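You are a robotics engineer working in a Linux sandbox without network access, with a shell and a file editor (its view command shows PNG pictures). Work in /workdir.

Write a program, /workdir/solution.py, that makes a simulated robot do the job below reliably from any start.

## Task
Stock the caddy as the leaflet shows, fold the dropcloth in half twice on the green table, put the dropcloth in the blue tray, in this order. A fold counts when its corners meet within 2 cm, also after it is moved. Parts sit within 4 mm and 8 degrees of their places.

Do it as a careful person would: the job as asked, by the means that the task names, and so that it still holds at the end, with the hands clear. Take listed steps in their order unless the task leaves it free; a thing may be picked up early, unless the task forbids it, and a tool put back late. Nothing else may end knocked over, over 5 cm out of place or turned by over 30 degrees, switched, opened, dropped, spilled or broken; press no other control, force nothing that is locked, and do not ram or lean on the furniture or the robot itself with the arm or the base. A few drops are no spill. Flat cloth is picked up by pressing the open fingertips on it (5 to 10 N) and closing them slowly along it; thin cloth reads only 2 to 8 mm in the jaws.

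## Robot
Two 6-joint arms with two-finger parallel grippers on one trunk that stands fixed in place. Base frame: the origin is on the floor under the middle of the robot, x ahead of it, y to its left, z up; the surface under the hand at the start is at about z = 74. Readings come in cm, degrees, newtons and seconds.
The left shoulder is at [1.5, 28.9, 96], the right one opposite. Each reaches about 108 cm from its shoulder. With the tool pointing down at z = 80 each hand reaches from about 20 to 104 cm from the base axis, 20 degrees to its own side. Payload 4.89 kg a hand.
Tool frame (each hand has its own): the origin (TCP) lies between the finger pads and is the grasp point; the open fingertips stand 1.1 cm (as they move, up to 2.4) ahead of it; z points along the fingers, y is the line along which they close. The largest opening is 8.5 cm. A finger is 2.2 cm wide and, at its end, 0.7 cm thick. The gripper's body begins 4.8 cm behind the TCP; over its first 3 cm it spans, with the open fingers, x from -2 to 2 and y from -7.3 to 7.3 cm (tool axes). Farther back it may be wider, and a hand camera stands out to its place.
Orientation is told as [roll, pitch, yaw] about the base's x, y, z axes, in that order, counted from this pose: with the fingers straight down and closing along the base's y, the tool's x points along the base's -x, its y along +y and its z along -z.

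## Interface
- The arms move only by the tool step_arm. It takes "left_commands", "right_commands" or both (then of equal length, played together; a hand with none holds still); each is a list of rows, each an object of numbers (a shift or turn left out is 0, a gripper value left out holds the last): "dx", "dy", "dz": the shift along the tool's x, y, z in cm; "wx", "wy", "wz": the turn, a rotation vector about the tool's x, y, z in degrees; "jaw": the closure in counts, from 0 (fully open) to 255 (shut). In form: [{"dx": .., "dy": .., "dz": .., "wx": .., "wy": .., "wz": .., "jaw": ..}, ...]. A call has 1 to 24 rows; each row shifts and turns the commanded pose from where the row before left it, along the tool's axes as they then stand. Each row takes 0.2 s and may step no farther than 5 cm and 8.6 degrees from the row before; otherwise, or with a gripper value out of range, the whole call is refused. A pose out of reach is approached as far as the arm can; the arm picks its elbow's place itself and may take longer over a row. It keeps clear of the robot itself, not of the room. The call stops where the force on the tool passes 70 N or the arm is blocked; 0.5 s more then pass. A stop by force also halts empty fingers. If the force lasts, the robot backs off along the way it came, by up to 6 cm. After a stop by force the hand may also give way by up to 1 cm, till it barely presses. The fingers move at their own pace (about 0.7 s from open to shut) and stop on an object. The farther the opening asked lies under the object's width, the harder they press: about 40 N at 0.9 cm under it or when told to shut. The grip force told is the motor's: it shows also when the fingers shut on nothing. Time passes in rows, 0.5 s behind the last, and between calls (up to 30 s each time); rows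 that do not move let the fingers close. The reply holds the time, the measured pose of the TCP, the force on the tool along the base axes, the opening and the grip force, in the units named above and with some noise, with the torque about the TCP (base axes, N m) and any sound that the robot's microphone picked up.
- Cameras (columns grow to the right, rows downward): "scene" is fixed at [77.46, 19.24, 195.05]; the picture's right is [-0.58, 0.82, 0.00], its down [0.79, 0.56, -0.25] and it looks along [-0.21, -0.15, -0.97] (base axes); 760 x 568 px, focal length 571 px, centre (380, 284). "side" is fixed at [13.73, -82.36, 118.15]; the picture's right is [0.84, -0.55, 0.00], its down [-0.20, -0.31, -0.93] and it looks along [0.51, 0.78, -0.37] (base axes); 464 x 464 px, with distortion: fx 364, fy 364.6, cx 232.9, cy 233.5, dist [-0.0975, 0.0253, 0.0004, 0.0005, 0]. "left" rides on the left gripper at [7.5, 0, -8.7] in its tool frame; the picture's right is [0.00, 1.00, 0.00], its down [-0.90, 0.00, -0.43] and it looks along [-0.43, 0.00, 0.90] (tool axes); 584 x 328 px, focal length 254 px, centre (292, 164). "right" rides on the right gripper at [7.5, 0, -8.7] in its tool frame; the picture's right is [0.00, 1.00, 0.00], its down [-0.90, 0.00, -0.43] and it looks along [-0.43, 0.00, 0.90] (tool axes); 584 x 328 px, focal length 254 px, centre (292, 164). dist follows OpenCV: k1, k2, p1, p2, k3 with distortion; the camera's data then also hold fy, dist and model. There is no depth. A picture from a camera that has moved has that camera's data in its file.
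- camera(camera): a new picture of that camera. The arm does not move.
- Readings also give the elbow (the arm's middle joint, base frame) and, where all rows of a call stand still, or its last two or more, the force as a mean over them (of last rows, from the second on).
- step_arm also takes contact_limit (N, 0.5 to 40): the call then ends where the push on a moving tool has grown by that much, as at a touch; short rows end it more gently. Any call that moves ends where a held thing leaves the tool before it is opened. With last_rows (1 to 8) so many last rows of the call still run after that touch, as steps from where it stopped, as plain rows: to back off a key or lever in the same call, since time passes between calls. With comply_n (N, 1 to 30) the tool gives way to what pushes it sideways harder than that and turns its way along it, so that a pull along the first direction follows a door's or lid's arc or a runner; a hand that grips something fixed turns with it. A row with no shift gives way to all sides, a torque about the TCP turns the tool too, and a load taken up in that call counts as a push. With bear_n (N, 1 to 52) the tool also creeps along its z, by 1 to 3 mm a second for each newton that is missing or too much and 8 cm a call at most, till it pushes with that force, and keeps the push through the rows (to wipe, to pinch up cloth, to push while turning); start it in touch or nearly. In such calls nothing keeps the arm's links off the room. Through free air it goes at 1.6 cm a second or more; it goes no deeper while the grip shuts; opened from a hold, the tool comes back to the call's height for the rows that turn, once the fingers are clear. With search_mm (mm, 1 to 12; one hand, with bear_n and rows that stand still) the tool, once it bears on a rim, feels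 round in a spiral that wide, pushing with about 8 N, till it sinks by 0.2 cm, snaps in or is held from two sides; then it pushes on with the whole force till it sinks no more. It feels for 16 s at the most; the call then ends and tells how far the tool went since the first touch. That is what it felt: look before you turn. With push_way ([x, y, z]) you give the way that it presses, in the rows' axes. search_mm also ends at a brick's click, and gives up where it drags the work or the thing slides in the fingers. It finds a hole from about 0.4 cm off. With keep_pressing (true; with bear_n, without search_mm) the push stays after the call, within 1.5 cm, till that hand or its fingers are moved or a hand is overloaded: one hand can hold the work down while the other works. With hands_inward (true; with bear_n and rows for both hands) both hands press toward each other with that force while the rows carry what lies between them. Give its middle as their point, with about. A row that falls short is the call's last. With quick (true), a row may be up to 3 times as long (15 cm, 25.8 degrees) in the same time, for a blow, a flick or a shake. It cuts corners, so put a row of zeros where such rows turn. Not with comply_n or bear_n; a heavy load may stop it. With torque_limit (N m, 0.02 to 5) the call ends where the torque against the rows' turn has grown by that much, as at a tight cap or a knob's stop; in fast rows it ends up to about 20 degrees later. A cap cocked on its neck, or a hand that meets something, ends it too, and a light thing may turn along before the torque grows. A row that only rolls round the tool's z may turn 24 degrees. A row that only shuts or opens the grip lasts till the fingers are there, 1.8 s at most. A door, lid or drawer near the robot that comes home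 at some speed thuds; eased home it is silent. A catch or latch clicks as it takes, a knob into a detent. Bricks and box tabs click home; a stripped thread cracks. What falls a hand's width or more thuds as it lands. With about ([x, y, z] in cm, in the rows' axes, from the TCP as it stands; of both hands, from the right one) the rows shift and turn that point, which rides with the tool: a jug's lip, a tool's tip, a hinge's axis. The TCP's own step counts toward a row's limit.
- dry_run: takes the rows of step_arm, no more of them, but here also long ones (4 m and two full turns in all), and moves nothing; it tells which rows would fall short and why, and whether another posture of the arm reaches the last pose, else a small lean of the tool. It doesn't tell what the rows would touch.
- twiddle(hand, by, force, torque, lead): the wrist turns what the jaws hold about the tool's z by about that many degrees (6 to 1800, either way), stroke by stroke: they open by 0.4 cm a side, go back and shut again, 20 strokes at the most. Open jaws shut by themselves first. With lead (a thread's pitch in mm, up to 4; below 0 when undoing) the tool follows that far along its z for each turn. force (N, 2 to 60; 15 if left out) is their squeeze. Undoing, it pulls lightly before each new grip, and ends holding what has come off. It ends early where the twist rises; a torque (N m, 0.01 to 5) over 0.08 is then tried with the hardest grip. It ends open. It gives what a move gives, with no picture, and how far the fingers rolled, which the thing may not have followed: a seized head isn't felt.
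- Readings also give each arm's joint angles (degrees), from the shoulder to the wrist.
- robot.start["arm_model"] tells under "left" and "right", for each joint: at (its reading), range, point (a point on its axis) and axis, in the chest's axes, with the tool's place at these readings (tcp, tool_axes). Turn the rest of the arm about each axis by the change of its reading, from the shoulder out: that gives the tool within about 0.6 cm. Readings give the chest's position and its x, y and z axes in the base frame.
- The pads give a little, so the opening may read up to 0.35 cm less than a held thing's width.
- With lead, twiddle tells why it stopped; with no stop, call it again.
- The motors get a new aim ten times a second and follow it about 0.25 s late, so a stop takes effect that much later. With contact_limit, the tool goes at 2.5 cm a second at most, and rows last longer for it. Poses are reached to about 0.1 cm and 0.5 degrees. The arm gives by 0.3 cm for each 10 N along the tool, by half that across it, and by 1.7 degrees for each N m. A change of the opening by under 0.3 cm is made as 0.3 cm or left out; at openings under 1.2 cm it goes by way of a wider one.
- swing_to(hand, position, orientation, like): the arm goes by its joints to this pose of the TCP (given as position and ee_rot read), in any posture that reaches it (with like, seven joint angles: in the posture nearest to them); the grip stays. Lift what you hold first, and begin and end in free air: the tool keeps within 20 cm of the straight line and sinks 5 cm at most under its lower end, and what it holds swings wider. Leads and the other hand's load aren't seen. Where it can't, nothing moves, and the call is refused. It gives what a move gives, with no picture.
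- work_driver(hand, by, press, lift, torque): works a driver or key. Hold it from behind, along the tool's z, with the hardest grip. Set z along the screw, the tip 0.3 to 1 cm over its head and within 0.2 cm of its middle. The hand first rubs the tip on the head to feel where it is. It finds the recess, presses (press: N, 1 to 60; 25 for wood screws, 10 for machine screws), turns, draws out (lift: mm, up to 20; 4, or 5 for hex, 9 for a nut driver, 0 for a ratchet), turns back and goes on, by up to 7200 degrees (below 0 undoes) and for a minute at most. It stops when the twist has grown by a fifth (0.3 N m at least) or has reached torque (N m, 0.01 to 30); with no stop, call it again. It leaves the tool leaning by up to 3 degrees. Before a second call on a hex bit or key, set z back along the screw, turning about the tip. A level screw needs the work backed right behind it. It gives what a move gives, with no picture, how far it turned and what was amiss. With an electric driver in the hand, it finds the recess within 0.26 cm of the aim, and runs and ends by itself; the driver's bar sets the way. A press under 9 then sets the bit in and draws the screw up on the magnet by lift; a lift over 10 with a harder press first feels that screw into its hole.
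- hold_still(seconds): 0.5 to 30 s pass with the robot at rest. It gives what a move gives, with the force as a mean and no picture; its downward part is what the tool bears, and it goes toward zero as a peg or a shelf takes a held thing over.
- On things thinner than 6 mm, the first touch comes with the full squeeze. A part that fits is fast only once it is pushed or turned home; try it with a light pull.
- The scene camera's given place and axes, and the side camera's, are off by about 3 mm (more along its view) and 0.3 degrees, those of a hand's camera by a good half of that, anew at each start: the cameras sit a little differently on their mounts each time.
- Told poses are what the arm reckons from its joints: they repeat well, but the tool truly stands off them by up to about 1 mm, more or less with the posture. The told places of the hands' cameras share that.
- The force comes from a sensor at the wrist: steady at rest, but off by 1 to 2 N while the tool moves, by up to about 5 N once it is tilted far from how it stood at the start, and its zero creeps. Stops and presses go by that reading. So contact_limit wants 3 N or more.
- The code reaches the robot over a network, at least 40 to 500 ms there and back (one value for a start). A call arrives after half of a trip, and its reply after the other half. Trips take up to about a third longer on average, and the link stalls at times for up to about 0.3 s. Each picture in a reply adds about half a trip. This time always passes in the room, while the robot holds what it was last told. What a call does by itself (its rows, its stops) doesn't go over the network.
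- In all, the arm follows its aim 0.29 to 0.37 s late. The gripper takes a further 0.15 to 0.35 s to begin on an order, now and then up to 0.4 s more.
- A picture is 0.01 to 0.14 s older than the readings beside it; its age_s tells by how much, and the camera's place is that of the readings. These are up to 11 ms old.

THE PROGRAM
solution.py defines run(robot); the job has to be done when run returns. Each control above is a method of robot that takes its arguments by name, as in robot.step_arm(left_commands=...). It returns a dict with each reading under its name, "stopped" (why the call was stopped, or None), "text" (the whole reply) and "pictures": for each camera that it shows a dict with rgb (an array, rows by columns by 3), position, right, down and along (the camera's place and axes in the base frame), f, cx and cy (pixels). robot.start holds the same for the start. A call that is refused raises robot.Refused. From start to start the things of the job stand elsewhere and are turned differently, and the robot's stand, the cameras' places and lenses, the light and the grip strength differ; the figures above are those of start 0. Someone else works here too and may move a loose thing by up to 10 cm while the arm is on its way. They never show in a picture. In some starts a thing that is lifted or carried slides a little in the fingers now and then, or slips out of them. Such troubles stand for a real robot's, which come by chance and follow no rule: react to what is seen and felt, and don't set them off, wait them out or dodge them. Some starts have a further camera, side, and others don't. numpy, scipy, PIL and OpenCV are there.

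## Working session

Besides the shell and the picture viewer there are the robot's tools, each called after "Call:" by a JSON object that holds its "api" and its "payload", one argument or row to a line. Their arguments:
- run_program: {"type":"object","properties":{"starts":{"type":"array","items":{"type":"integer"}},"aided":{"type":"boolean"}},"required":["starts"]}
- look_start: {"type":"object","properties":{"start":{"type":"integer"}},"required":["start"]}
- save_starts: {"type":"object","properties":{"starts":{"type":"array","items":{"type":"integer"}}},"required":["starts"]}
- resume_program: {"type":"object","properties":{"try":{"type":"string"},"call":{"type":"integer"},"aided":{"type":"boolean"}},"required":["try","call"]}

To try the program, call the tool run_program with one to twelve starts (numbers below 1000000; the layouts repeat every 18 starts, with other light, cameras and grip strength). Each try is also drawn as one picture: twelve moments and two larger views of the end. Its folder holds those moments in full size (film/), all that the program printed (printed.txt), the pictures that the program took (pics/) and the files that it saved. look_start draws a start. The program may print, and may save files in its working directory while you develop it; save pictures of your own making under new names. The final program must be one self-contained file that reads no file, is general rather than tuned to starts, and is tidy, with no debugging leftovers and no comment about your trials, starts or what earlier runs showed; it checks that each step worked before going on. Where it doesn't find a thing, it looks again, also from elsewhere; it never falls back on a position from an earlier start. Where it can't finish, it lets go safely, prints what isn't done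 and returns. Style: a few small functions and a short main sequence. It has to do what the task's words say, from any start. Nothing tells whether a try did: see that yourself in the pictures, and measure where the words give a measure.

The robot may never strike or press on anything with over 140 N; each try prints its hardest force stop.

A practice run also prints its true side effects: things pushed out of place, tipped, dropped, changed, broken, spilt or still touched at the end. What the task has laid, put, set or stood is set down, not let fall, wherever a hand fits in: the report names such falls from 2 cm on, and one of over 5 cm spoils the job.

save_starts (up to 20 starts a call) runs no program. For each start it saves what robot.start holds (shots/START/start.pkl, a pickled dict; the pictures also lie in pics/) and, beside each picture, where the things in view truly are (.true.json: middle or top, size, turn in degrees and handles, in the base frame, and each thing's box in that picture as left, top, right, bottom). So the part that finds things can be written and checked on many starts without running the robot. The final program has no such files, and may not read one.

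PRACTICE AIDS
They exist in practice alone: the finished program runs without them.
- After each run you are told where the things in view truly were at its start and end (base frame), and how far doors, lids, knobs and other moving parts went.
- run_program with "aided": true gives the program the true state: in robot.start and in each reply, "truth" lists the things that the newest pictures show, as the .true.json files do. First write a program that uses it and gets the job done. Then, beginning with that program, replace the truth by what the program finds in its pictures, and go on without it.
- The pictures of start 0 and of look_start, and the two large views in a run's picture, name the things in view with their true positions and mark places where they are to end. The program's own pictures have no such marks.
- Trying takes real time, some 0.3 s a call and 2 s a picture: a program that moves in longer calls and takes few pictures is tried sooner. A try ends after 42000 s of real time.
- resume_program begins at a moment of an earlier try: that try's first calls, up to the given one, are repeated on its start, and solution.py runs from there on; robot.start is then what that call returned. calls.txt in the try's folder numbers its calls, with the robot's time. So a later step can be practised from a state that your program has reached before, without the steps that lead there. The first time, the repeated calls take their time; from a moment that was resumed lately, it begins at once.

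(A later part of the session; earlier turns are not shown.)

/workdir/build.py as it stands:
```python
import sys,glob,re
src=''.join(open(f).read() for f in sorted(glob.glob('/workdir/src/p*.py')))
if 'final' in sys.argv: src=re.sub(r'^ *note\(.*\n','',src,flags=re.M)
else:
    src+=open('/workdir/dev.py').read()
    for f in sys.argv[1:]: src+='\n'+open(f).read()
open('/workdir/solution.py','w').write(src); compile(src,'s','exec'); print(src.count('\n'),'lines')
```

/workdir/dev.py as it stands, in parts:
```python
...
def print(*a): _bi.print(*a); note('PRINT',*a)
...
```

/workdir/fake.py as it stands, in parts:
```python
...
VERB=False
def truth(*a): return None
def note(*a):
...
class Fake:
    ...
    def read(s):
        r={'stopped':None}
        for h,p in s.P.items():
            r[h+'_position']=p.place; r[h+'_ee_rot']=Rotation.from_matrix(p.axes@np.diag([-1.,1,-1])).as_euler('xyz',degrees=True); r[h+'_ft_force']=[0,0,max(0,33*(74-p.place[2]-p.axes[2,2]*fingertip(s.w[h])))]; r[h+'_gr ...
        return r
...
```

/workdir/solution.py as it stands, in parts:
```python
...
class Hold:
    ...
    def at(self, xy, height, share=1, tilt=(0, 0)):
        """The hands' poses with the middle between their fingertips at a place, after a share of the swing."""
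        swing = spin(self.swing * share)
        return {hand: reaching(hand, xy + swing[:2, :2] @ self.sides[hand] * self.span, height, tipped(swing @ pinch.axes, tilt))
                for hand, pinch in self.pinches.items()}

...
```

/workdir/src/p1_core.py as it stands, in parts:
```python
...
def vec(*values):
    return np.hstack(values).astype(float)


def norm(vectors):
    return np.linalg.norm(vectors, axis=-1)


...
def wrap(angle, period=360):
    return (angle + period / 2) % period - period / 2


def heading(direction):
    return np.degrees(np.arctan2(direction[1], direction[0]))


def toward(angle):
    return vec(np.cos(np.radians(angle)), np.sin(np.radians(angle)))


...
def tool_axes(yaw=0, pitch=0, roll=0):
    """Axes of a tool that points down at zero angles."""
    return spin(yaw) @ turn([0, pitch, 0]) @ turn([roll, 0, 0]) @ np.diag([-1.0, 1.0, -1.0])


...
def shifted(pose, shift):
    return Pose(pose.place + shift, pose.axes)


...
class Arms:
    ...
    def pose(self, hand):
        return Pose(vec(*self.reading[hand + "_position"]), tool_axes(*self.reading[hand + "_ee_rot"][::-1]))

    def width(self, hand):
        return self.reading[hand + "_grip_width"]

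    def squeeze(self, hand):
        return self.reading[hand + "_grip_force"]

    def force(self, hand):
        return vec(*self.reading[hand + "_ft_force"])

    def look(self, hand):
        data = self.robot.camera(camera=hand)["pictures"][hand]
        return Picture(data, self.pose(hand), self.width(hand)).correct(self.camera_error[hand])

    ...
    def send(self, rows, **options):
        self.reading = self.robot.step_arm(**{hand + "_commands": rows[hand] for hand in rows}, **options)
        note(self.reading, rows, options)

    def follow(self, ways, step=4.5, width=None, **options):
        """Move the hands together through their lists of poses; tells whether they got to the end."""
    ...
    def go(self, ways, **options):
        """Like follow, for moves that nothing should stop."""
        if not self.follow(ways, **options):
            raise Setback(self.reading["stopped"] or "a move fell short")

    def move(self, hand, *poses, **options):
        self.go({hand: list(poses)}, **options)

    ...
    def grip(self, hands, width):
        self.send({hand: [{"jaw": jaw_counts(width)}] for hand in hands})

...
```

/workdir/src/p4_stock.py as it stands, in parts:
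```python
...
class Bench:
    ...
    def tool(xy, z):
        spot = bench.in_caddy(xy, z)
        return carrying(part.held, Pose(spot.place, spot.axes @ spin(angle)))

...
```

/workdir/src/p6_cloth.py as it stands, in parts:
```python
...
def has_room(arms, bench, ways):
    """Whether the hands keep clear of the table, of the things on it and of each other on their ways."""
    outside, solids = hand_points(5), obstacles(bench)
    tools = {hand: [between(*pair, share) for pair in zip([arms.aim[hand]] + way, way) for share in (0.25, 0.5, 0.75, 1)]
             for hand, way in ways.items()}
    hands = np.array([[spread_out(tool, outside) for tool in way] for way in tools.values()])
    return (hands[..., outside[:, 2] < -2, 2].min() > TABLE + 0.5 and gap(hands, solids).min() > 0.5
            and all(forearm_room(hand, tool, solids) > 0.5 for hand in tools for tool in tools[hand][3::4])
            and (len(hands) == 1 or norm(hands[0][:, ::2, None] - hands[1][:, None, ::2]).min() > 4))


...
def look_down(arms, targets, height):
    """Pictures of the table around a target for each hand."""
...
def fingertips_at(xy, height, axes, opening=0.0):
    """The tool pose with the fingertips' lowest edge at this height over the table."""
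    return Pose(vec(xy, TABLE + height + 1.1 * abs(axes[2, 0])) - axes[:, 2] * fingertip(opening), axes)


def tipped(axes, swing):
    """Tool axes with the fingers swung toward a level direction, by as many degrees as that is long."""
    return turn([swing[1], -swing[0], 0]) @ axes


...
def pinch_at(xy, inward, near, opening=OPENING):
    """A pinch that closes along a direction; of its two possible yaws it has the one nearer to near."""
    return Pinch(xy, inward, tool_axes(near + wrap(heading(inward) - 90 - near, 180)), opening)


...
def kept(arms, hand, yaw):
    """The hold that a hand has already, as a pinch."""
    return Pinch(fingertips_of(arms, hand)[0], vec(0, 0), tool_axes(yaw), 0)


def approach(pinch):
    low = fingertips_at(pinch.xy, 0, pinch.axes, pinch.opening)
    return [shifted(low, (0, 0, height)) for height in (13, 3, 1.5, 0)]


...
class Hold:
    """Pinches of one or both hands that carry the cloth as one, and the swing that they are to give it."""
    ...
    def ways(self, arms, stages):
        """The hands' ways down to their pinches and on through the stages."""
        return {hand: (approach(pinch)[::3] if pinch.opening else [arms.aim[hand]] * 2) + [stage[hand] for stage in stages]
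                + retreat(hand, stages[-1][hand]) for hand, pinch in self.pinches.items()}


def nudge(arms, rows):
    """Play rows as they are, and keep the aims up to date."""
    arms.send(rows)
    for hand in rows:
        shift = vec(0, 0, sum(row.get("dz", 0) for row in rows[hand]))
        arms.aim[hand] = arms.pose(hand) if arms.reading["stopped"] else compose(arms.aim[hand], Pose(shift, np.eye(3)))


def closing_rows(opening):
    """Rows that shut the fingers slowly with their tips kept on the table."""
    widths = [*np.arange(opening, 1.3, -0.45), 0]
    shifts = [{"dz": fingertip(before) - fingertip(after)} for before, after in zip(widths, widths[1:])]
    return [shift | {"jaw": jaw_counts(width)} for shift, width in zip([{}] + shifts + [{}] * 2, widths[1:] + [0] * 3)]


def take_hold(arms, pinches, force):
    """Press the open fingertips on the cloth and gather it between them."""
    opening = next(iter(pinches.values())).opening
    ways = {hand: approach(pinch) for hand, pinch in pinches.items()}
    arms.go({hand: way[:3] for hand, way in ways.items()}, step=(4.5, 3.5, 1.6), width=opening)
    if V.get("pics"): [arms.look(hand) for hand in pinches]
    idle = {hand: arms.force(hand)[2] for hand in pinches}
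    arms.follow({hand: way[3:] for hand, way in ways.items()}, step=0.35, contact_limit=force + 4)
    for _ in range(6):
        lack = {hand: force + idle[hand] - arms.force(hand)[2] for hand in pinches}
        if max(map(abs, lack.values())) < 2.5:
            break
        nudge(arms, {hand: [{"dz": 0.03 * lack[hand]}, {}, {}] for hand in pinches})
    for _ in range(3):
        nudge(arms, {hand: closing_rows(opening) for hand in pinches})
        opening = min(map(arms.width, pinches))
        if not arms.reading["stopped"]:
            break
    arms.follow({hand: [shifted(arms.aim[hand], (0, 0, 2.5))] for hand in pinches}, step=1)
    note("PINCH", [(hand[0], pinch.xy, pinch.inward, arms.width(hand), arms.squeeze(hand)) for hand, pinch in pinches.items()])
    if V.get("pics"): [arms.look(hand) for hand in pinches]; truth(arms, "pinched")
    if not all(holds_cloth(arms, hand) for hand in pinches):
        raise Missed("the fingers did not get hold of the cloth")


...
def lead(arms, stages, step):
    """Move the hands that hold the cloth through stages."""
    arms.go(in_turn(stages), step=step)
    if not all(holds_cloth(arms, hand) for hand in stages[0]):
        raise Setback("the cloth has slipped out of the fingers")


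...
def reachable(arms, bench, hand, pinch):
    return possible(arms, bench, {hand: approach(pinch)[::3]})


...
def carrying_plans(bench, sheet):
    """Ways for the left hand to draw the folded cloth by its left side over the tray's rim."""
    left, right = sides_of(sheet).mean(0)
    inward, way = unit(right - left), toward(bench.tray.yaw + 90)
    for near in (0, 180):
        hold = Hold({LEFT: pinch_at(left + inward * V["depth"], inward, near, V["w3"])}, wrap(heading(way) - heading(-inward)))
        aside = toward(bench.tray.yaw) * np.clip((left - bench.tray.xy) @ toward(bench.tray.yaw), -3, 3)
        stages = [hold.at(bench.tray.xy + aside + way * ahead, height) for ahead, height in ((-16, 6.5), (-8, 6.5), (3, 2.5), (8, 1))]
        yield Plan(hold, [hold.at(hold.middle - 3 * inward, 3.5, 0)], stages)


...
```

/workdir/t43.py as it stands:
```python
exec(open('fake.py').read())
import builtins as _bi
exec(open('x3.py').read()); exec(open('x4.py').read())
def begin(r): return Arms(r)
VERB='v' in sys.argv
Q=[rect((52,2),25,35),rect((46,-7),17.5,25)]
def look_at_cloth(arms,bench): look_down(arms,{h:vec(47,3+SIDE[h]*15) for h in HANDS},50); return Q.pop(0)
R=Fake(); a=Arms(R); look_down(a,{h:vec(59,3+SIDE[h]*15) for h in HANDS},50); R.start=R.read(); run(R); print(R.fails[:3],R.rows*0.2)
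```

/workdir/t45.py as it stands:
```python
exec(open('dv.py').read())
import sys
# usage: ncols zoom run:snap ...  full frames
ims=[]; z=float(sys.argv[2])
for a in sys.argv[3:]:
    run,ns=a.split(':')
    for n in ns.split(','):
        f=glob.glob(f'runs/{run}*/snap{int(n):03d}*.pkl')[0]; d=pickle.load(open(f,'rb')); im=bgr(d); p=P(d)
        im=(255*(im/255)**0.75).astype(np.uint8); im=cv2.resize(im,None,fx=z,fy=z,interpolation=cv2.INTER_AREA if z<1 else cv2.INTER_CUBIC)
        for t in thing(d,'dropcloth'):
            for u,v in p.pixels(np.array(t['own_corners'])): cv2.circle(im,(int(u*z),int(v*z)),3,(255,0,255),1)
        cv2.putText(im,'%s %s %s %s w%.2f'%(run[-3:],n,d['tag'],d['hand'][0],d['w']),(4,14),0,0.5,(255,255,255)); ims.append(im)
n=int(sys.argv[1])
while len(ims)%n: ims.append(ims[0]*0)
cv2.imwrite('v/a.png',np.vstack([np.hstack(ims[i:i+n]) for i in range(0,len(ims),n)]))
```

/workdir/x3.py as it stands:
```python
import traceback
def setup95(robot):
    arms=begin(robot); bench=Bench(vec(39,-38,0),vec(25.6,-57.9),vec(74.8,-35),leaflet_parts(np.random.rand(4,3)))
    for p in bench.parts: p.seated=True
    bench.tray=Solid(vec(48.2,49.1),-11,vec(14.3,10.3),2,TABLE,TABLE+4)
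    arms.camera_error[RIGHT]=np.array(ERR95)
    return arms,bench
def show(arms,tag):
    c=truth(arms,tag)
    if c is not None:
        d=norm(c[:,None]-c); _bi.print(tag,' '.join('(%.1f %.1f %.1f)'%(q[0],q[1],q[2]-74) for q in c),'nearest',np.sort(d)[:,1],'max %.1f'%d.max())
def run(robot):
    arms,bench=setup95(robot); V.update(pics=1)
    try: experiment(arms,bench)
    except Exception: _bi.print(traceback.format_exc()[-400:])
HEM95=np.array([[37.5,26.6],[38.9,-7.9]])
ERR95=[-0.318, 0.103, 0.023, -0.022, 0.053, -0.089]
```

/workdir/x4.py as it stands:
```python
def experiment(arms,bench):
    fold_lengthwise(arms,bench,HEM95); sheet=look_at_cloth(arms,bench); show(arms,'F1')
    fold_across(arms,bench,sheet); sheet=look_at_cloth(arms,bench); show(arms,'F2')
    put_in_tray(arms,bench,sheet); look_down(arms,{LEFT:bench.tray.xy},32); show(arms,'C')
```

```bash
cd /workdir && python3 - <<'E'
s=open('src/p6_cloth.py').read()
s=s.replace('''def approach(pinch):
    low = fingertips_at(pinch.xy, 0, pinch.axes, pinch.opening)
    return [shifted(low, (0, 0, height)) for height in (13, 3, 1.5, 0)]
''','''def approach(tool, pinch):
    """The way from a pose down to a pinch; it keeps to its own side at first."""
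    low = fingertips_at(pinch.xy, 0, pinch.axes, pinch.opening)
    x, y, z = tool.place - low.place
    return [shifted(low, offset) for offset in ((0.2 * x, 0.6 * y, max(0.6 * z, 14)), (0, 0, 13), (0, 0, 3), (0, 0, 1.5), (0, 0, 0))]
''')
s=s.replace("(approach(pinch)[::3] if pinch.opening else [arms.aim[hand]] * 2)","(approach(arms.aim[hand], pinch) if pinch.opening else [arms.aim[hand]] * 5)")
s=s.replace('''    ways = {hand: approach(pinch) for hand, pinch in pinches.items()}
    arms.go({hand: way[:3] for hand, way in ways.items()}, step=(4.5, 3.5, 1.6), width=opening)''','''    ways = {hand: approach(arms.aim[hand], pinch) for hand, pinch in pinches.items()}
    arms.go({hand: way[:-1] for hand, way in ways.items()}, step=(4.8, 4.8, 3.5, 1.6), width=opening)''')
s=s.replace("arms.follow({hand: way[3:] for","arms.follow({hand: way[-1:] for").replace("{hand: approach(pinch)[::3]}","{hand: approach(arms.aim[hand], pinch)}")
open('src/p6_cloth.py','w').write(s)
E
python3 t43.py v | grep -v '^    .*4.9\|5.0$' | awk 'p!=$0{print}{p=$0}' | cut -c1-220 | tail -22; python3 build.py xc.py x3.py x4.py
```

```text
   folding_plans [array([62.5,  2. ], dtype=float32), array([41.5,  2. ], dtype=float32)] 90.0 21.4 [array([19.  ,  3.7 , 96.47]), array([ 19.11, -17.49,  96.55])] [array([49.79,  3.7 , 77.44]), array([ 49.79, -17.7 ,  7
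    ([62.5, 2.0, 0.0], [0, 0, 0]) ([41.5, 2.0, 0.0], [0, 0, 0]) 5.0 contact_limit
    ([62.5, 2.0, -0.2], [0, 0, 0]) ([41.5, 2.0, -0.2], [0, 0, 0]) 0.0
    ([62.5, 2.0, 2.3], [0, 0, 0]) ([41.5, 2.0, 2.3], [0, 0, 0]) 0.0
    ([19.0, 3.7, 20.0], [0, 0, 90]) ([19.0, -17.7, 20.1], [3, 5, 90]) 0.0
    ([19.0, 3.7, 6.0], [0, 0, 90]) ([19.0, -17.7, 6.1], [3, 5, 90]) 0.0
    ([44.7, 3.7, 2.7], [25, 0, 90]) ([44.7, -17.7, 2.7], [25, 0, 90]) 0.0
    ([48.7, 3.7, 1.2], [25, 0, 90]) ([48.7, -17.7, 1.2], [25, 0, 90]) 0.0
    ([48.8, 3.7, 1.3], [25, 0, 90]) ([48.8, -17.7, 1.3], [25, 0, 90]) 3.2
    ([50.2, 3.7, 17.8], [0, 0, 90]) ([50.2, -17.7, 17.8], [0, 0, 90]) 4.5
    ([53.1, 18.0, 37.2], [0, 15, 0]) ([53.1, -12.0, 37.2], [0, 15, 0]) 1.5
    ([42.0, -47.0, 35.5], [0, 0, 0]) 1.5
n run
  File "<string>", line 4, in experiment
  File "/workdir/src/p6_cloth.py", line 419, in put_in_tray
    handle(arms, bench, carrying_plans(bench, sheet), V["force3"])
    ~~~~~~^^^^^^^^^^^^^^^^^^^^^^^^^^^^^^^^^^^^^^^^^^^^^^^^^^^^^^^^
  File "/workdir/src/p6_cloth.py", line 268, in handle
    raise Setback("there is no room to handle the cloth")
Setback: there is no room to handle the cloth

[] 58.800000000000004
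1624 lines
```

```bash
cd /workdir && sed -i 's/outside, solids = hand_points(5), obstacles(bench)/outside, solids = hand_points(4.5), obstacles(bench)/; s/(3, 2.5), (8, 1))/(3, 2.5), (7.5, 1))/' src/p6_cloth.py && python3 t43.py v | awk 'p!=$0{print}{p=$0}' | cut -c1-220 | tail -12; python3 build.py xc.py x3.py x4.py
```

```text
    ([46.0, 1.9, -0.3], [0, 0, 0]) 0.0
    ([46.0, 1.9, 2.2], [0, 0, 0]) 0.0
    ([46.0, 4.9, 3.5], [0, 0, 0]) 0.0
    ([48.1, 32.8, 6.5], [0, 0, -11]) 0.0
    ([49.6, 40.7, 6.5], [0, 0, -11]) 0.0
    ([51.7, 51.5, 2.5], [0, 0, -11]) 0.0
    ([52.6, 55.9, 1.0], [0, 0, -11]) 0.0
    ([52.6, 55.9, 1.1], [0, 0, -11]) 3.2
    ([52.6, 55.9, 13.1], [0, 0, -11]) 3.2
    ([52.6, 55.9, 16.1], [0, 0, -11]) 3.2
    ([53.6, 49.1, 19.2], [0, 15, 0]) 1.5
[] 81.4
1624 lines
```

Call:
{"api": "resume_program", "payload": {
  "try": "017_start95",
  "call": 382,
  "aided": true
}}

```text
start 95: the program ran to its end; ended at 687 s after 115 calls; force stops 0; side effects: none; picture: runs/019_start95/film.png
truly, at the start (base frame, cm): sage sample pot middle [54.3, -43.7, 76.9], turned -60.0 degrees; brick sample pot middle [49.9, -19.4, 76.9], turned -24.0 degrees; slate sample pot middle [54.1, -52.4, 76.9], turned -120.0 degrees; trim sample pot middle [54.1, -32.0, 76.9], turned -66.0 degrees; mini roller sleeve middle [61.5, -49.2, 79.0], turned -62.0 degrees; mini roller sleeve middle [71.8, -45.0, 79.0], turned -177.0 degrees; painter tape roll middle [65.8, -6.6, 75.8], turned 95.0 degrees; wall filler bottle middle [63.8, -35.5, 79.0], turned -98.0 degrees; sanding block middle [63.4, -54.8, 77.3], turned -92.0 degrees; dropcloth middle [51.5, 9.8, 76.6], its own corners [[45.7, 11.3, 74.1], [58.4, -1.3, 76.8], [50.4, 14.7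, 81.8], [47.2, 24.0, 74.1]], 17% lying open; green table top [60.5, 5.0, 74.0], turned -90.0 degrees; blue tray top [48.2, 49.1, 74.4], turned -101.0 degrees; paint caddy middle [39.0, -38.0, 77.0], turned -90.0 degrees; leaflet middle [85.2, -35.0, 97.3], turned -90.0 degrees
truly, at the end (base frame, cm): sage sample pot middle [34.4, -28.5, 77.8], turned -61.0 degrees; brick sample pot middle [34.5, -34.8, 77.8], turned 12.0 degrees; slate sample pot middle [34.5, -41.1, 77.8], turned -159.0 degrees; trim sample pot middle [34.5, -47.7, 77.8], turned -105.0 degrees; mini roller sleeve middle [40.0, -28.2, 79.9], turned -62.0 degrees; mini roller sleeve middle [45.7, -28.2, 79.9], turned -176.0 degrees; painter tape roll middle [43.1, -37.8, 76.7], turned 61.0 degrees; wall filler bottle middle [43.0, -38.0, 79.9], turned -98.0 degrees; sanding block middle [42.9, -48.0, 78.2], turned -90.0 degrees; dropcloth middle [48.6, 44.2, 75.8], its own corners [[50.4, 27.3, 74.2], [49.7, 28.6, 74.3], [40.7, 39.1, 77.9], [40.6, 39.5, 77.6]], 27% lying open; green table top [60.5, 5.0, 74.0], turned -90.0 degrees; blue tray top [48.2, 49.1, 74.4], turned -101.0 degrees; blue tray middle [48.2, 49.1, 76.0], turned -101.0 degrees; paint caddy middle [39.0, -38.0, 77.0], turned -90.0 degrees
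F1 (37.7 -14.9 0.2) (38.1 -14.8 0.1) (37.9 20.4 0.1) (37.7 20.6 0.3) nearest [0.42 0.42 0.35 0.35] max 35.5
F2 (33.8 -19.9 0.1) (32.9 -19.1 0.1) (32.8 -19.7 0.2) (32.8 -19.8 0.5) nearest [1.02 0.62 0.32 0.32] max 1.2
C (50.4 27.3 0.2) (49.7 28.6 0.3) (40.7 39.1 3.9) (40.6 39.5 3.6) nearest [1.48 1.48 0.51 0.51] max 16.0
```

```bash
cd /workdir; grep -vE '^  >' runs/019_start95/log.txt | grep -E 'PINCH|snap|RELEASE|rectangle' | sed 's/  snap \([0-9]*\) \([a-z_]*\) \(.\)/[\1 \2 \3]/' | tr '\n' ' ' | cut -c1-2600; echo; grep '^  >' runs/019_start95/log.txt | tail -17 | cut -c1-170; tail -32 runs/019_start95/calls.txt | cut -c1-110
```

```text
[1 take_hold l] [2 take_hold r] PINCH ((l [62.56 25.62] [1.   0.04] 0.23 44.10) (r [63.8  -4.89] [1.   0.04] 0.23 43.50)) [3 take_hold l] [4 take_hold r] [5 handle l] [6 handle r] [7 handle l] [8 handle r] [9 handle l] [10 handle r] [11 handle l] [12 handle r] RELEASE ((l [61.6  18.46] 1.20 0.23) (r [ 61.6  -12.46] 1.20 0.23)) [13 look_down l] [14 look_down r] rectangle [[ 37.47 -14.81] [15 take_hold l] [16 take_hold r] PINCH ((l [61.13  3.05] [ 0.01 -1.  ] 0.23 44.20) (r [39.55  2.85] [ 0.01 -1.  ] 0.61 5.80)) [17 take_hold l] [18 take_hold r] [19 handle l] [20 handle r] [21 handle l] [22 handle r] [23 handle l] [24 handle r] [25 handle l] [26 handle r] RELEASE ((l [48.75  3.99] 1.20 0.23) (r [ 48.75 -17.99] 1.20 0.61)) [27 look_down l] [28 look_down r] rectangle [[ 32.22 -19.84] [29 take_hold l] PINCH ((l [41.18  2.1 ] [ 0.01 -1.  ] 0.36 43.90)) [30 take_hold l] [31 handle l] [32 handle l] [33 handle l] [34 handle l] [35 handle l] [36 look_down l] 

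  > let_go_of_cloth r 8 [50.17, -17.97, 94.2] [0.0, -0.1, 89.9] F [0.2, 0.2, 0.4] w 4.47 0.0 t 639.3 1111 
  > look_down l 12 [53.75, 18.03, 113.42] [0.0, 15.2, 0.3] F [1.7, 1.8, 0.3] w 1.51 0.0 t 643.9 1125 
  > look_down r 12 [53.72, -12.0, 113.68] [-0.1, 15.0, 0.0] F [-0.3, -0.7, -0.6] w 1.47 0.1 t 643.9 1125 
  > park r 9 [41.92, -46.98, 112.14] [0.1, 0.0, 0.0] F [0.5, 0.0, -0.1] w 1.47 0.0 t 648.3 1147 
  > take_hold l 11 [41.2, 2.25, 77.55] [0.3, 0.4, 0.5] F [1.5, 1.9, 0.8] w 5.04 0.0 t 652.3 1162 
  > take_hold l 5 [41.25, 2.19, 76.36] [-0.1, 0.2, 0.4] F [-1.0, 2.7, 9.8] w 5.08 2.1 t 655.3 1183 
  > nudge l 12 [41.28, 2.09, 76.7] [0.2, -0.2, 0.7] F [0.3, 1.6, 9.4] w 0.36 43.8 t 659.8 1256 
  > take_hold l 3 [41.25, 2.22, 78.83] [0.4, 0.1, 0.6] F [1.0, 2.4, 0.1] w 0.36 43.9 t 661.8 1287 
  > lead l 1 [41.17, 5.19, 79.76] [0.4, 0.1, 0.6] F [-0.2, 1.7, 0.1] w 0.36 44.1 t 664.0 1317 
  > lead l 12 [46.52, 33.19, 82.93] [-0.2, 0.2, -10.8] F [0.4, 1.5, -0.1] w 0.36 43.9 t 668.4 1375 
  > lead l 4 [48.08, 41.02, 82.92] [-0.1, 0.2, -10.9] F [0.7, 1.7, 0.1] w 0.36 43.9 t 671.1 1413 
  > lead l 5 [50.17, 51.81, 78.84] [-0.1, 0.1, -10.9] F [0.4, 2.0, 0.2] w 0.36 43.3 t 674.0 1450 
  > lead l 2 [50.99, 56.28, 77.35] [-0.1, 0.2, -10.9] F [0.9, 1.6, 1.9] w 0.36 43.6 t 676.4 1486 
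  > put_in_tray l 1 [50.97, 56.26, 77.37] [-0.1, 0.1, -10.9] F [0.3, 2.1, 1.2] w 3.15 0.2 t 678.8 1518 
  > put_in_tray l 7 [51.01, 56.23, 89.33] [0.0, 0.1, -10.9] F [0.5, 1.8, -0.4] w 3.15 0.1 t 681.6 1538 
  > look_down l 2 [50.99, 56.21, 92.35] [-0.1, 0.1, -10.9] F [0.0, 1.8, -0.2] w 3.15 0.1 t 683.8 1544 
  > look_down l 3 [54.3, 49.18, 95.46] [0.2, 15.2, 0.0] F [0.9, 2.4, 0.5] w 1.45 0.0 t 686.2 1550 
466 652.6 s camera
467 653.2 s dry_run
468 655.3 s step_arm
469 659.8 s step_arm
470 660.2 s dry_run
471 661.8 s step_arm
472 662.2 s camera
473 662.7 s dry_run
474 664.0 s step_arm
475 664.3 s camera
476 664.9 s dry_run
477 668.4 s step_arm
478 668.7 s camera
479 669.2 s dry_run
480 671.1 s step_arm
481 671.4 s camera
482 672.0 s dry_run
483 674.0 s step_arm
484 674.4 s camera
485 674.9 s dry_run
486 676.4 s step_arm
487 676.7 s camera
488 678.8 s step_arm
489 679.1 s dry_run
490 681.6 s step_arm
491 682.0 s dry_run
492 682.3 s dry_run
493 683.8 s step_arm
494 684.2 s dry_run
495 684.5 s dry_run
496 686.2 s step_arm
497 686.5 s camera
```

```bash
cd /workdir && python3 t45.py 4 0.8 019:5,7,9,14,18,20,22,26,28,29,30,31,32,33,35,36
```

```text
(no output)
```

View /workdir/v/a.png

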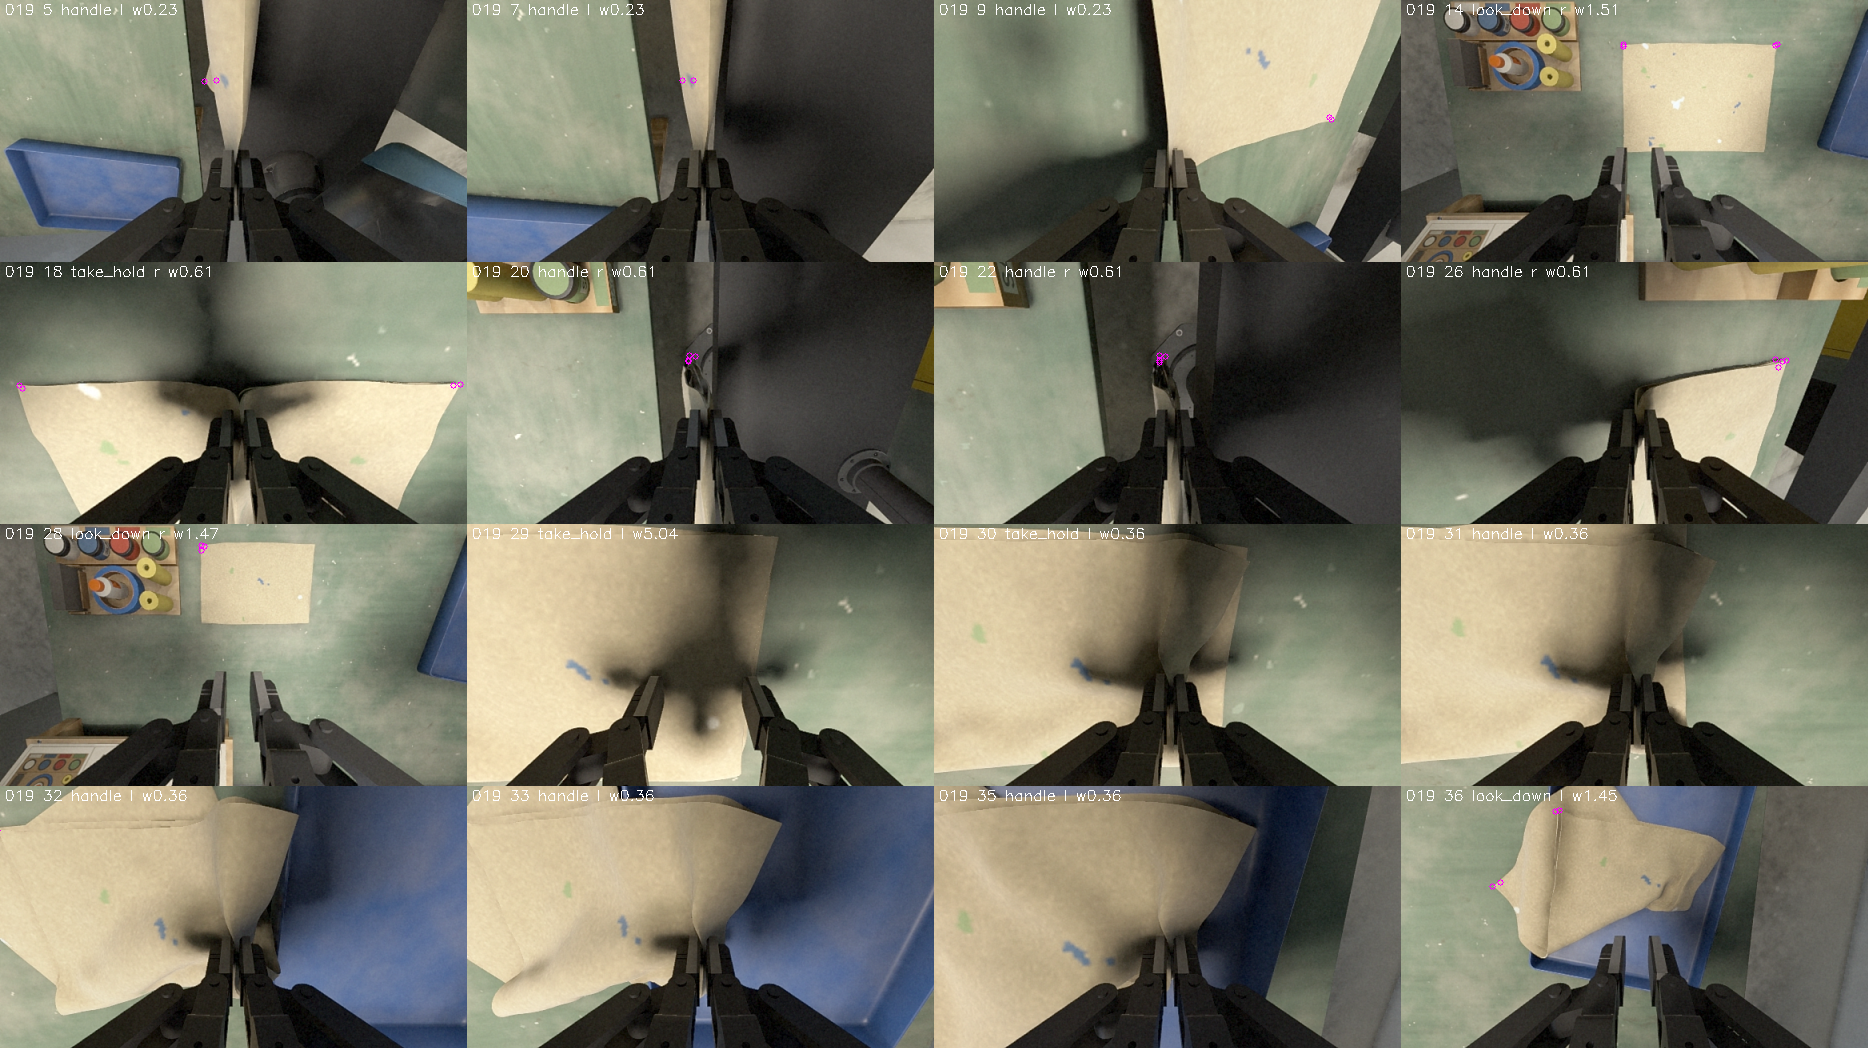

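```bash
cd /workdir && grep -n -E '64[3-9]\.[0-9] s' runs/019_start95/calls.txt; grep -E 'take_hold|nudge' runs/019_start95/log.txt | grep '^  >' | cut -c1-140; grep -A4 rectangle runs/019_start95/log.txt | cut -c1-200 | grep -v '>'
```

```text
458:458 643.9 s step_arm
459:459 644.3 s camera
460:460 644.8 s camera
461:461 645.4 s dry_run
462:462 648.3 s step_arm
463:463 648.7 s dry_run
464:464 649.0 s dry_run
  > take_hold l 19 [62.56, 25.64, 77.71] [0.3, 0.0, 92.4] F [1.3, 1.7, 0.8] w 5.0 0.0 t 541.9 19 
  > take_hold r 19 [63.77, -4.89, 77.68] [-0.2, -0.2, -88.0] F [0.4, 0.0, 0.8] w 5.04 0.1 t 541.9 19 
  > take_hold l 5 [62.52, 25.61, 76.26] [0.2, 0.0, 92.4] F [0.7, 1.9, 2.2] w 5.04 0.3 t 545.4 36 
  > take_hold r 5 [63.77, -4.9, 76.23] [-0.1, -0.2, -88.0] F [-0.3, 0.0, 2.4] w 5.08 0.3 t 545.4 36 
  > nudge l 3 [62.53, 25.61, 76.22] [0.1, -0.1, 92.4] F [0.1, 2.1, 7.1] w 5.04 1.1 t 547.1 52 
  > nudge r 3 [63.76, -4.9, 76.22] [-0.1, -0.2, -88.0] F [-0.7, -0.1, 5.0] w 5.08 0.4 t 547.1 52 
  > nudge l 3 [62.53, 25.61, 76.22] [0.1, -0.1, 92.4] F [0.2, 2.2, 7.2] w 5.04 1.0 t 548.8 70 
  > nudge r 3 [63.77, -4.9, 76.21] [0.0, -0.2, -88.0] F [-0.9, -0.2, 7.5] w 5.08 0.8 t 548.8 70 
  > nudge l 12 [62.57, 25.61, 76.57] [-0.2, -0.2, 92.6] F [1.9, 0.9, 7.2] w 0.23 44.1 t 558.6 195 
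  > nudge r 12 [63.87, -4.88, 76.53] [0.4, -0.2, -88.0] F [2.1, 0.8, 7.9] w 0.44 4.4 t 558.6 195 
  > take_hold l 3 [62.53, 25.59, 78.72] [0.0, -0.2, 92.6] F [0.5, 1.9, -0.6] w 0.23 44.1 t 561.4 232 
  > take_hold r 3 [63.78, -4.88, 78.68] [0.1, -0.2, -88.0] F [0.5, 0.0, 0.0] w 0.23 43.5 t 561.4 232 
  > take_hold l 12 [61.19, 3.1, 77.7] [0.2, 0.2, 0.9] F [0.4, 1.8, 0.3] w 5.04 0.1 t 597.3 571 
  > take_hold r 12 [39.6, 2.91, 77.74] [-0.2, 0.2, 0.5] F [0.3, -0.1, 0.1] w 5.04 0.1 t 597.3 571 
  > take_hold l 5 [61.17, 3.1, 76.28] [0.1, 0.2, 0.9] F [0.3, 2.8, 3.3] w 5.04 0.5 t 600.8 588 
  > take_hold r 5 [39.6, 2.9, 76.36] [-0.2, 0.2, 0.5] F [0.3, -0.6, 3.3] w 5.04 0.5 t 600.8 588 
  > nudge l 3 [61.18, 3.09, 76.26] [0.1, 0.1, 0.9] F [-0.3, 2.9, 5.2] w 5.04 0.6 t 602.5 608 
  > nudge r 3 [39.6, 2.91, 76.33] [-0.1, 0.2, 0.5] F [-0.1, -0.9, 5.2] w 5.04 0.8 t 602.5 608 
  > nudge l 3 [61.18, 3.08, 76.25] [0.1, 0.1, 0.9] F [-0.8, 3.6, 7.3] w 5.08 0.9 t 604.2 631 
  > nudge r 3 [39.6, 2.92, 76.31] [-0.1, 0.2, 0.5] F [-0.5, -1.3, 7.4] w 5.08 1.0 t 604.2 631 
  > nudge l 12 [61.21, 3.05, 76.61] [-0.2, -0.3, 0.7] F [-0.4, 1.1, 9.0] w 0.63 28.4 t 612.9 757 
  > nudge r 12 [39.66, 2.87, 76.68] [0.3, -0.1, 0.4] F [0.9, 0.6, 7.7] w 0.61 6.8 t 612.9 757 
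  > take_hold l 3 [61.15, 3.1, 78.7] [0.0, 0.0, 0.7] F [-0.7, 1.7, -0.1] w 0.23 44.2 t 615.6 803 
  > take_hold r 3 [39.61, 2.86, 78.84] [0.1, 0.0, 0.4] F [0.9, 1.0, -0.2] w 0.61 5.8 t 615.6 803 
  > take_hold l 11 [41.2, 2.25, 77.55] [0.3, 0.4, 0.5] F [1.5, 1.9, 0.8] w 5.04 0.0 t 652.3 1162 
  > take_hold l 5 [41.25, 2.19, 76.36] [-0.1, 0.2, 0.4] F [-1.0, 2.7, 9.8] w 5.08 2.1 t 655.3 1183 
  > nudge l 12 [41.28, 2.09, 76.7] [0.2, -0.2, 0.7] F [0.3, 1.6, 9.4] w 0.36 43.8 t 659.8 1256 
  > take_hold l 3 [41.25, 2.22, 78.83] [0.4, 0.1, 0.6] F [1.0, 2.4, 0.1] w 0.36 43.9 t 661.8 1287 
rectangle [[ 37.47 -14.81]
 [ 63.06 -14.66]
 [ 63.2   20.8 ]
 [ 37.63  20.47]] [35.28 25.59 35.46 25.57] 0.37
PLAN folding_plans ([61.13  3.05] [39.55  2.85]) 89.47 21.98 ([19.    3.99 96.47] [ 19.13 -17.75  96.56]) ([49.79  3.99 77.44] [ 49.79 -17.99  77.44])
--
rectangle [[ 32.22 -19.84]
 [ 50.52 -20.48]
 [ 50.08   5.7 ]
 [ 32.23   5.7 ]] [25.54 18.31 26.18 17.86] 0.48
PLAN carrying_plans ([41.18  2.1 ]) -11.47 0.00 ([41.16  5.1  79.97]) ([50.97 56.2  77.47])
```

```bash
cd /workdir && cat > x5.py <<'E'
def take_hold2(arms,pinch,force,drift=0,hand=LEFT):
    way=approach(arms.aim[hand],pinch); opening=pinch.opening
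    arms.go({hand:way[:-1]},step=(4.8,4.8,3.5,1.6),width=opening); idle=arms.force(hand)[2]
    arms.follow({hand:way[-1:]},step=0.35,contact_limit=force+4)
    for _ in range(6):
        lack=force+idle-arms.force(hand)[2]
        if abs(lack)<2.5: break
        nudge(arms,{hand:[{"dz":0.03*lack},{},{}]})
    arms.look(hand); _bi.print('pressed z %.2f F %.1f'%(arms.pose(hand).place[2]+0,arms.force(hand)[2]))
    rows=closing_rows(opening); n=len(rows)-2; slide=pinch.axes.T@vec(pinch.inward*drift*(opening-0.5)/2,0)
    for r in rows[1:n+1]: r['dy']=slide[1]/n; r['dz']=r.get('dz',0)+slide[2]/n
    arms.send({hand:rows}); arms.aim[hand]=arms.pose(hand); arms.look(hand)
    _bi.print('closed w %.2f g %.0f F %.1f'%(arms.width(hand),arms.squeeze(hand),arms.force(hand)[2]),(arms.reading['stopped'] or '')[:50])
    arms.follow({hand:[shifted(arms.aim[hand],(0,0,2.5))]},step=1); arms.look(hand); show(arms,'lifted w %.2f'%arms.width(hand))
def carry_test(arms,bench,depth,opening,force,drift,tilt):
    left,inward,way=vec(41.2,5.5),vec(0,-1),toward(bench.tray.yaw+90)
    pinch=pinch_at(left+inward*depth,inward,0,opening); pinch=pinch._replace(axes=tipped(pinch.axes,inward*tilt))
    take_hold2(arms,pinch,force,drift)
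    hold=Hold({LEFT:kept(arms,LEFT,0)},wrap(heading(way)-90))
    lead(arms,[hold.at(hold.middle-8*inward,3.5,0.3)],2.5); arms.look(LEFT); show(arms,'drawn')
    c=truth(arms)
    if norm(c[:,None]-c).max()>3.5: return
    for ahead,height in ((-16,6.5),(-8,6.5),(3,2.5),(7.5,1)):
        lead(arms,[hold.at(bench.tray.xy+way*ahead,height)],2.5); arms.look(LEFT); show(arms,'at %d'%ahead)
    arms.grip([LEFT],3.2); arms.move(LEFT,shifted(arms.aim[LEFT],(0,0,12)),step=2)
    look_down(arms,{LEFT:bench.tray.xy},32); show(arms,'C')
E
cat > x4.py <<'E'
def experiment(arms,bench):
    carry_test(arms,bench,3.6,5,24,0,0)
E
sed -i "s/exec(open('x3.py').read()); /exec(open('x3.py').read()); exec(open('x5.py').read()); /" t43.py; sed -i 's/^def truth(\*a): return None/def truth(*a): return np.zeros((4,3))/' fake.py; python3 t43.py | tail -3; python3 - <<'E'
exec(open('/workdir/dv.py').read())
A=tipped(tool_axes(0),vec(0,-1)*3); print(A[:,1],A[:,2])
E
python3 build.py xc.py x3.py x5.py x4.py
```

```text
at 7 (0.0 0.0 -74.0) (0.0 0.0 -74.0) (0.0 0.0 -74.0) (0.0 0.0 -74.0) nearest [0. 0. 0. 0.] max 0.0
C (0.0 0.0 -74.0) (0.0 0.0 -74.0) (0.0 0.0 -74.0) (0.0 0.0 -74.0) nearest [0. 0. 0. 0.] max 0.0
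[] 24.8
[ 0.    1.   -0.05] [ 0.   -0.05 -1.  ]
1649 lines
```

Call:
{"api": "resume_program", "payload": {
  "try": "019_start95",
  "call": 462,
  "aided": true
}}

```text
start 95: the program ran to its end; ended at 673 s after 15 calls; force stops 0; side effects: tk cloth is still touched; picture: runs/020_start95/film.png
truly, at the start (base frame, cm): sage sample pot middle [54.3, -43.7, 76.9], turned -60.0 degrees; brick sample pot middle [49.9, -19.4, 76.9], turned -24.0 degrees; slate sample pot middle [54.1, -52.4, 76.9], turned -120.0 degrees; trim sample pot middle [54.1, -32.0, 76.9], turned -66.0 degrees; mini roller sleeve middle [61.5, -49.2, 79.0], turned -62.0 degrees; mini roller sleeve middle [71.8, -45.0, 79.0], turned -177.0 degrees; painter tape roll middle [65.8, -6.6, 75.8], turned 95.0 degrees; wall filler bottle middle [63.8, -35.5, 79.0], turned -98.0 degrees; sanding block middle [63.4, -54.8, 77.3], turned -92.0 degrees; dropcloth middle [51.5, 9.8, 76.6], its own corners [[45.7, 11.3, 74.1], [58.4, -1.3, 76.8], [50.4, 14.7, 81.8], [47.2, 24.0, 74.1]], 17% lying open; green table top [60.5, 5.0, 74.0], turned -90.0 degrees; blue tray top [48.2, 49.1, 74.4], turned -101.0 degrees; paint caddy middle [39.0, -38.0, 77.0], turned -90.0 degrees; leaflet middle [85.2, -35.0, 97.3], turned -90.0 degrees
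truly, at the end (base frame, cm): sage sample pot middle [34.4, -28.5, 77.8], turned -61.0 degrees; brick sample pot middle [34.5, -34.8, 77.8], turned 12.0 degrees; slate sample pot middle [34.5, -41.1, 77.8], turned -159.0 degrees; trim sample pot middle [34.5, -47.7, 77.8], turned -105.0 degrees; mini roller sleeve middle [40.0, -28.2, 79.9], turned -62.0 degrees; mini roller sleeve middle [45.7, -28.2, 79.9], turned -176.0 degrees; painter tape roll middle [43.1, -37.8, 76.7], turned 61.0 degrees; wall filler bottle middle [43.0, -38.0, 79.9], turned -98.0 degrees; sanding block middle [42.9, -48.0, 78.2], turned -90.0 degrees; dropcloth middle [40.4, 0.7, 74.9], its own corners [[35.6, -14.6, 74.2], [34.6, -14.0, 74.6], [31.6, -9.5, 74.1], [31.8, -8.8, 74.5]], 26% lying open; green table top [60.5, 5.0, 74.0], turned -90.0 degrees; blue tray top [48.2, 49.1, 74.4], turned -101.0 degrees; paint caddy middle [39.0, -38.0, 77.0], turned -90.0 degrees; blue tray middle [48.2, 49.1, 76.0], turned -101.0 degrees
pressed z 76.29 F 23.3
closed w 0.71 g 6 F 44.2 
lifted w 0.67 (34.1 -19.3 0.1) (33.2 -18.5 0.1) (33.0 -18.4 0.3) (33.1 -17.7 0.7) nearest [1.2  0.3  0.3  0.81] max 2.0
drawn (35.6 -14.6 0.2) (34.6 -14.0 0.6) (31.6 -9.5 0.1) (31.8 -8.8 0.5) nearest [1.23 1.23 0.83 0.83] max 6.9
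```

```bash
cd /workdir; python3 t45.py 2 1.5 020:1,2,3,4; grep '^  >' runs/020_start95/log.txt | cut -c1-140
```

```text
  > take_hold2 l 11 [41.23, 2.03, 77.69] [0.1, 0.0, 0.0] F [1.0, 1.4, 0.8] w 5.04 0.1 t 651.9 757 
  > take_hold2 l 5 [41.25, 2.01, 76.39] [-0.1, -0.1, 0.0] F [-0.9, 2.9, 7.2] w 5.08 2.1 t 654.3 774 
  > nudge l 3 [41.25, 2.0, 76.31] [-0.2, -0.2, 0.0] F [-2.6, 2.1, 18.2] w 5.17 3.8 t 656.0 798 
  > nudge l 3 [41.25, 1.98, 76.29] [-0.1, -0.2, 0.0] F [-3.7, 2.6, 23.3] w 5.21 6.2 t 657.6 823 
  > take_hold2 l 12 [41.37, 1.91, 76.67] [-0.4, -0.5, -0.2] F [-8.8, 7.3, 44.2] w 0.71 5.8 t 666.9 963 
  > take_hold2 l 3 [41.24, 2.03, 78.2] [0.0, -0.2, -0.2] F [0.3, 1.9, 0.1] w 0.67 5.2 t 669.4 999 
  > lead l 4 [41.18, 9.99, 79.96] [0.0, 0.4, -3.3] F [1.0, 1.4, -0.3] w 0.67 5.3 t 672.2 1027 
```

View /workdir/v/a.png

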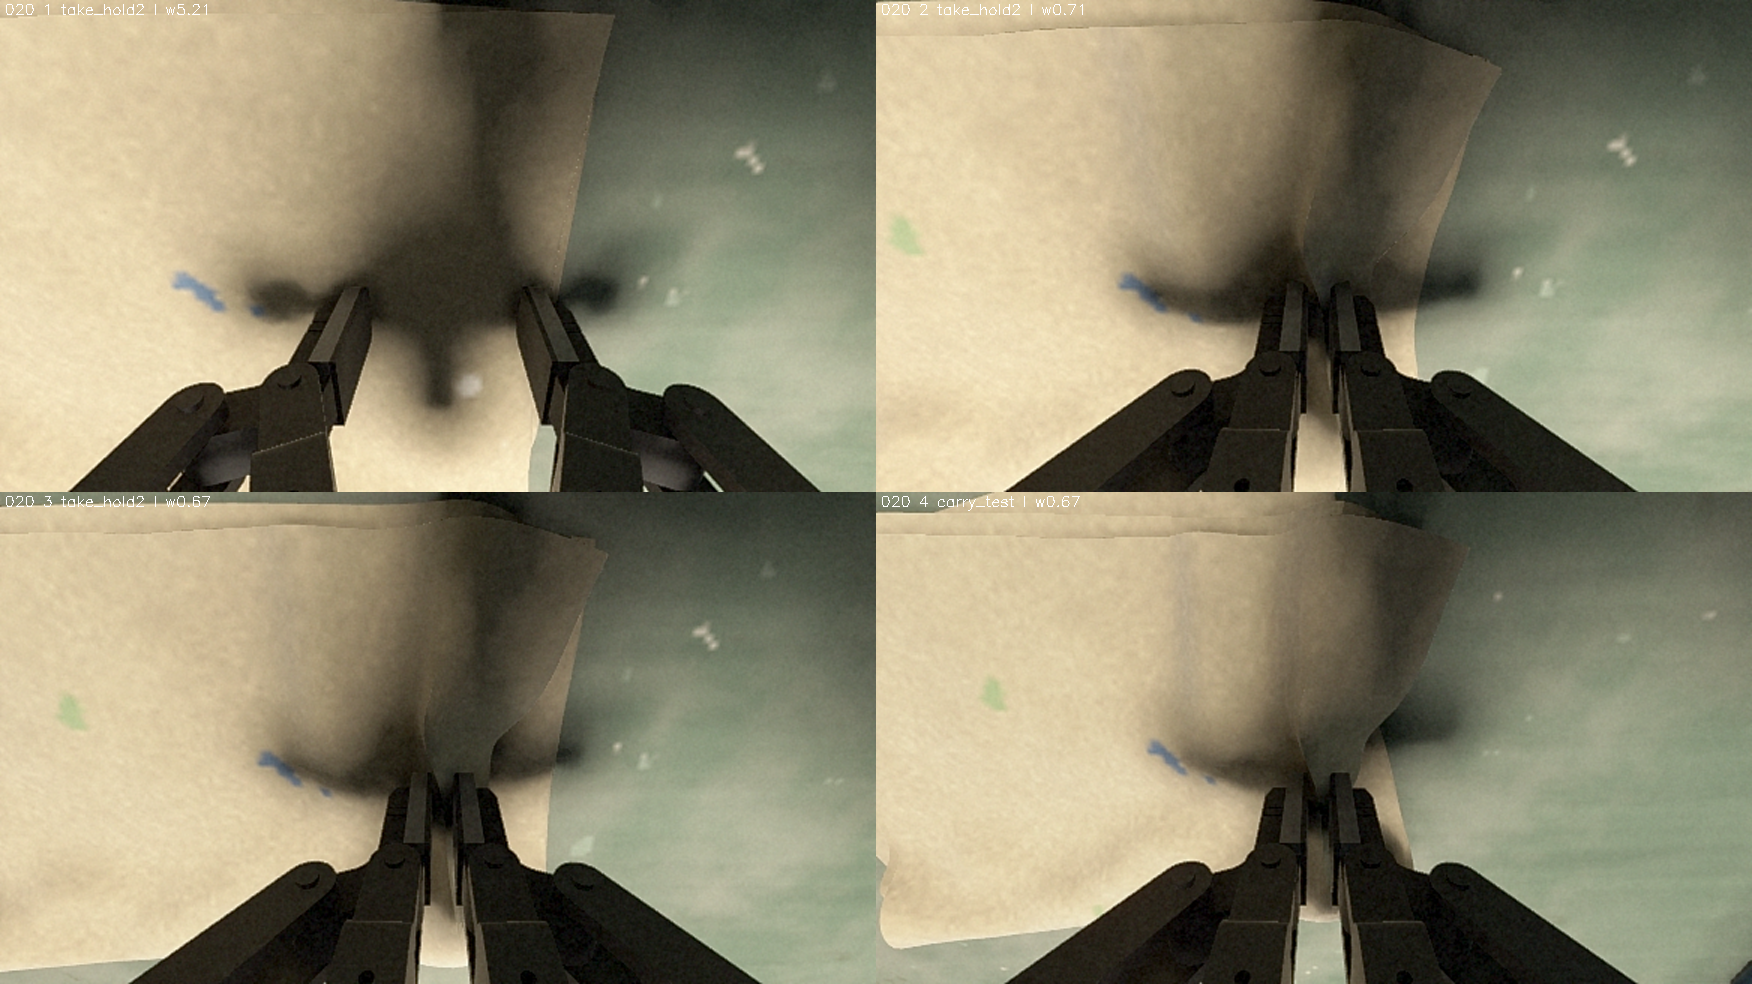

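```bash
cd /workdir && cat > x4.py <<'E'
def experiment(arms,bench):
    carry_test(arms,bench,2.6,7,10,1,2.5)
E
python3 build.py xc.py x3.py x5.py x4.py
```

```text
1649 lines
```

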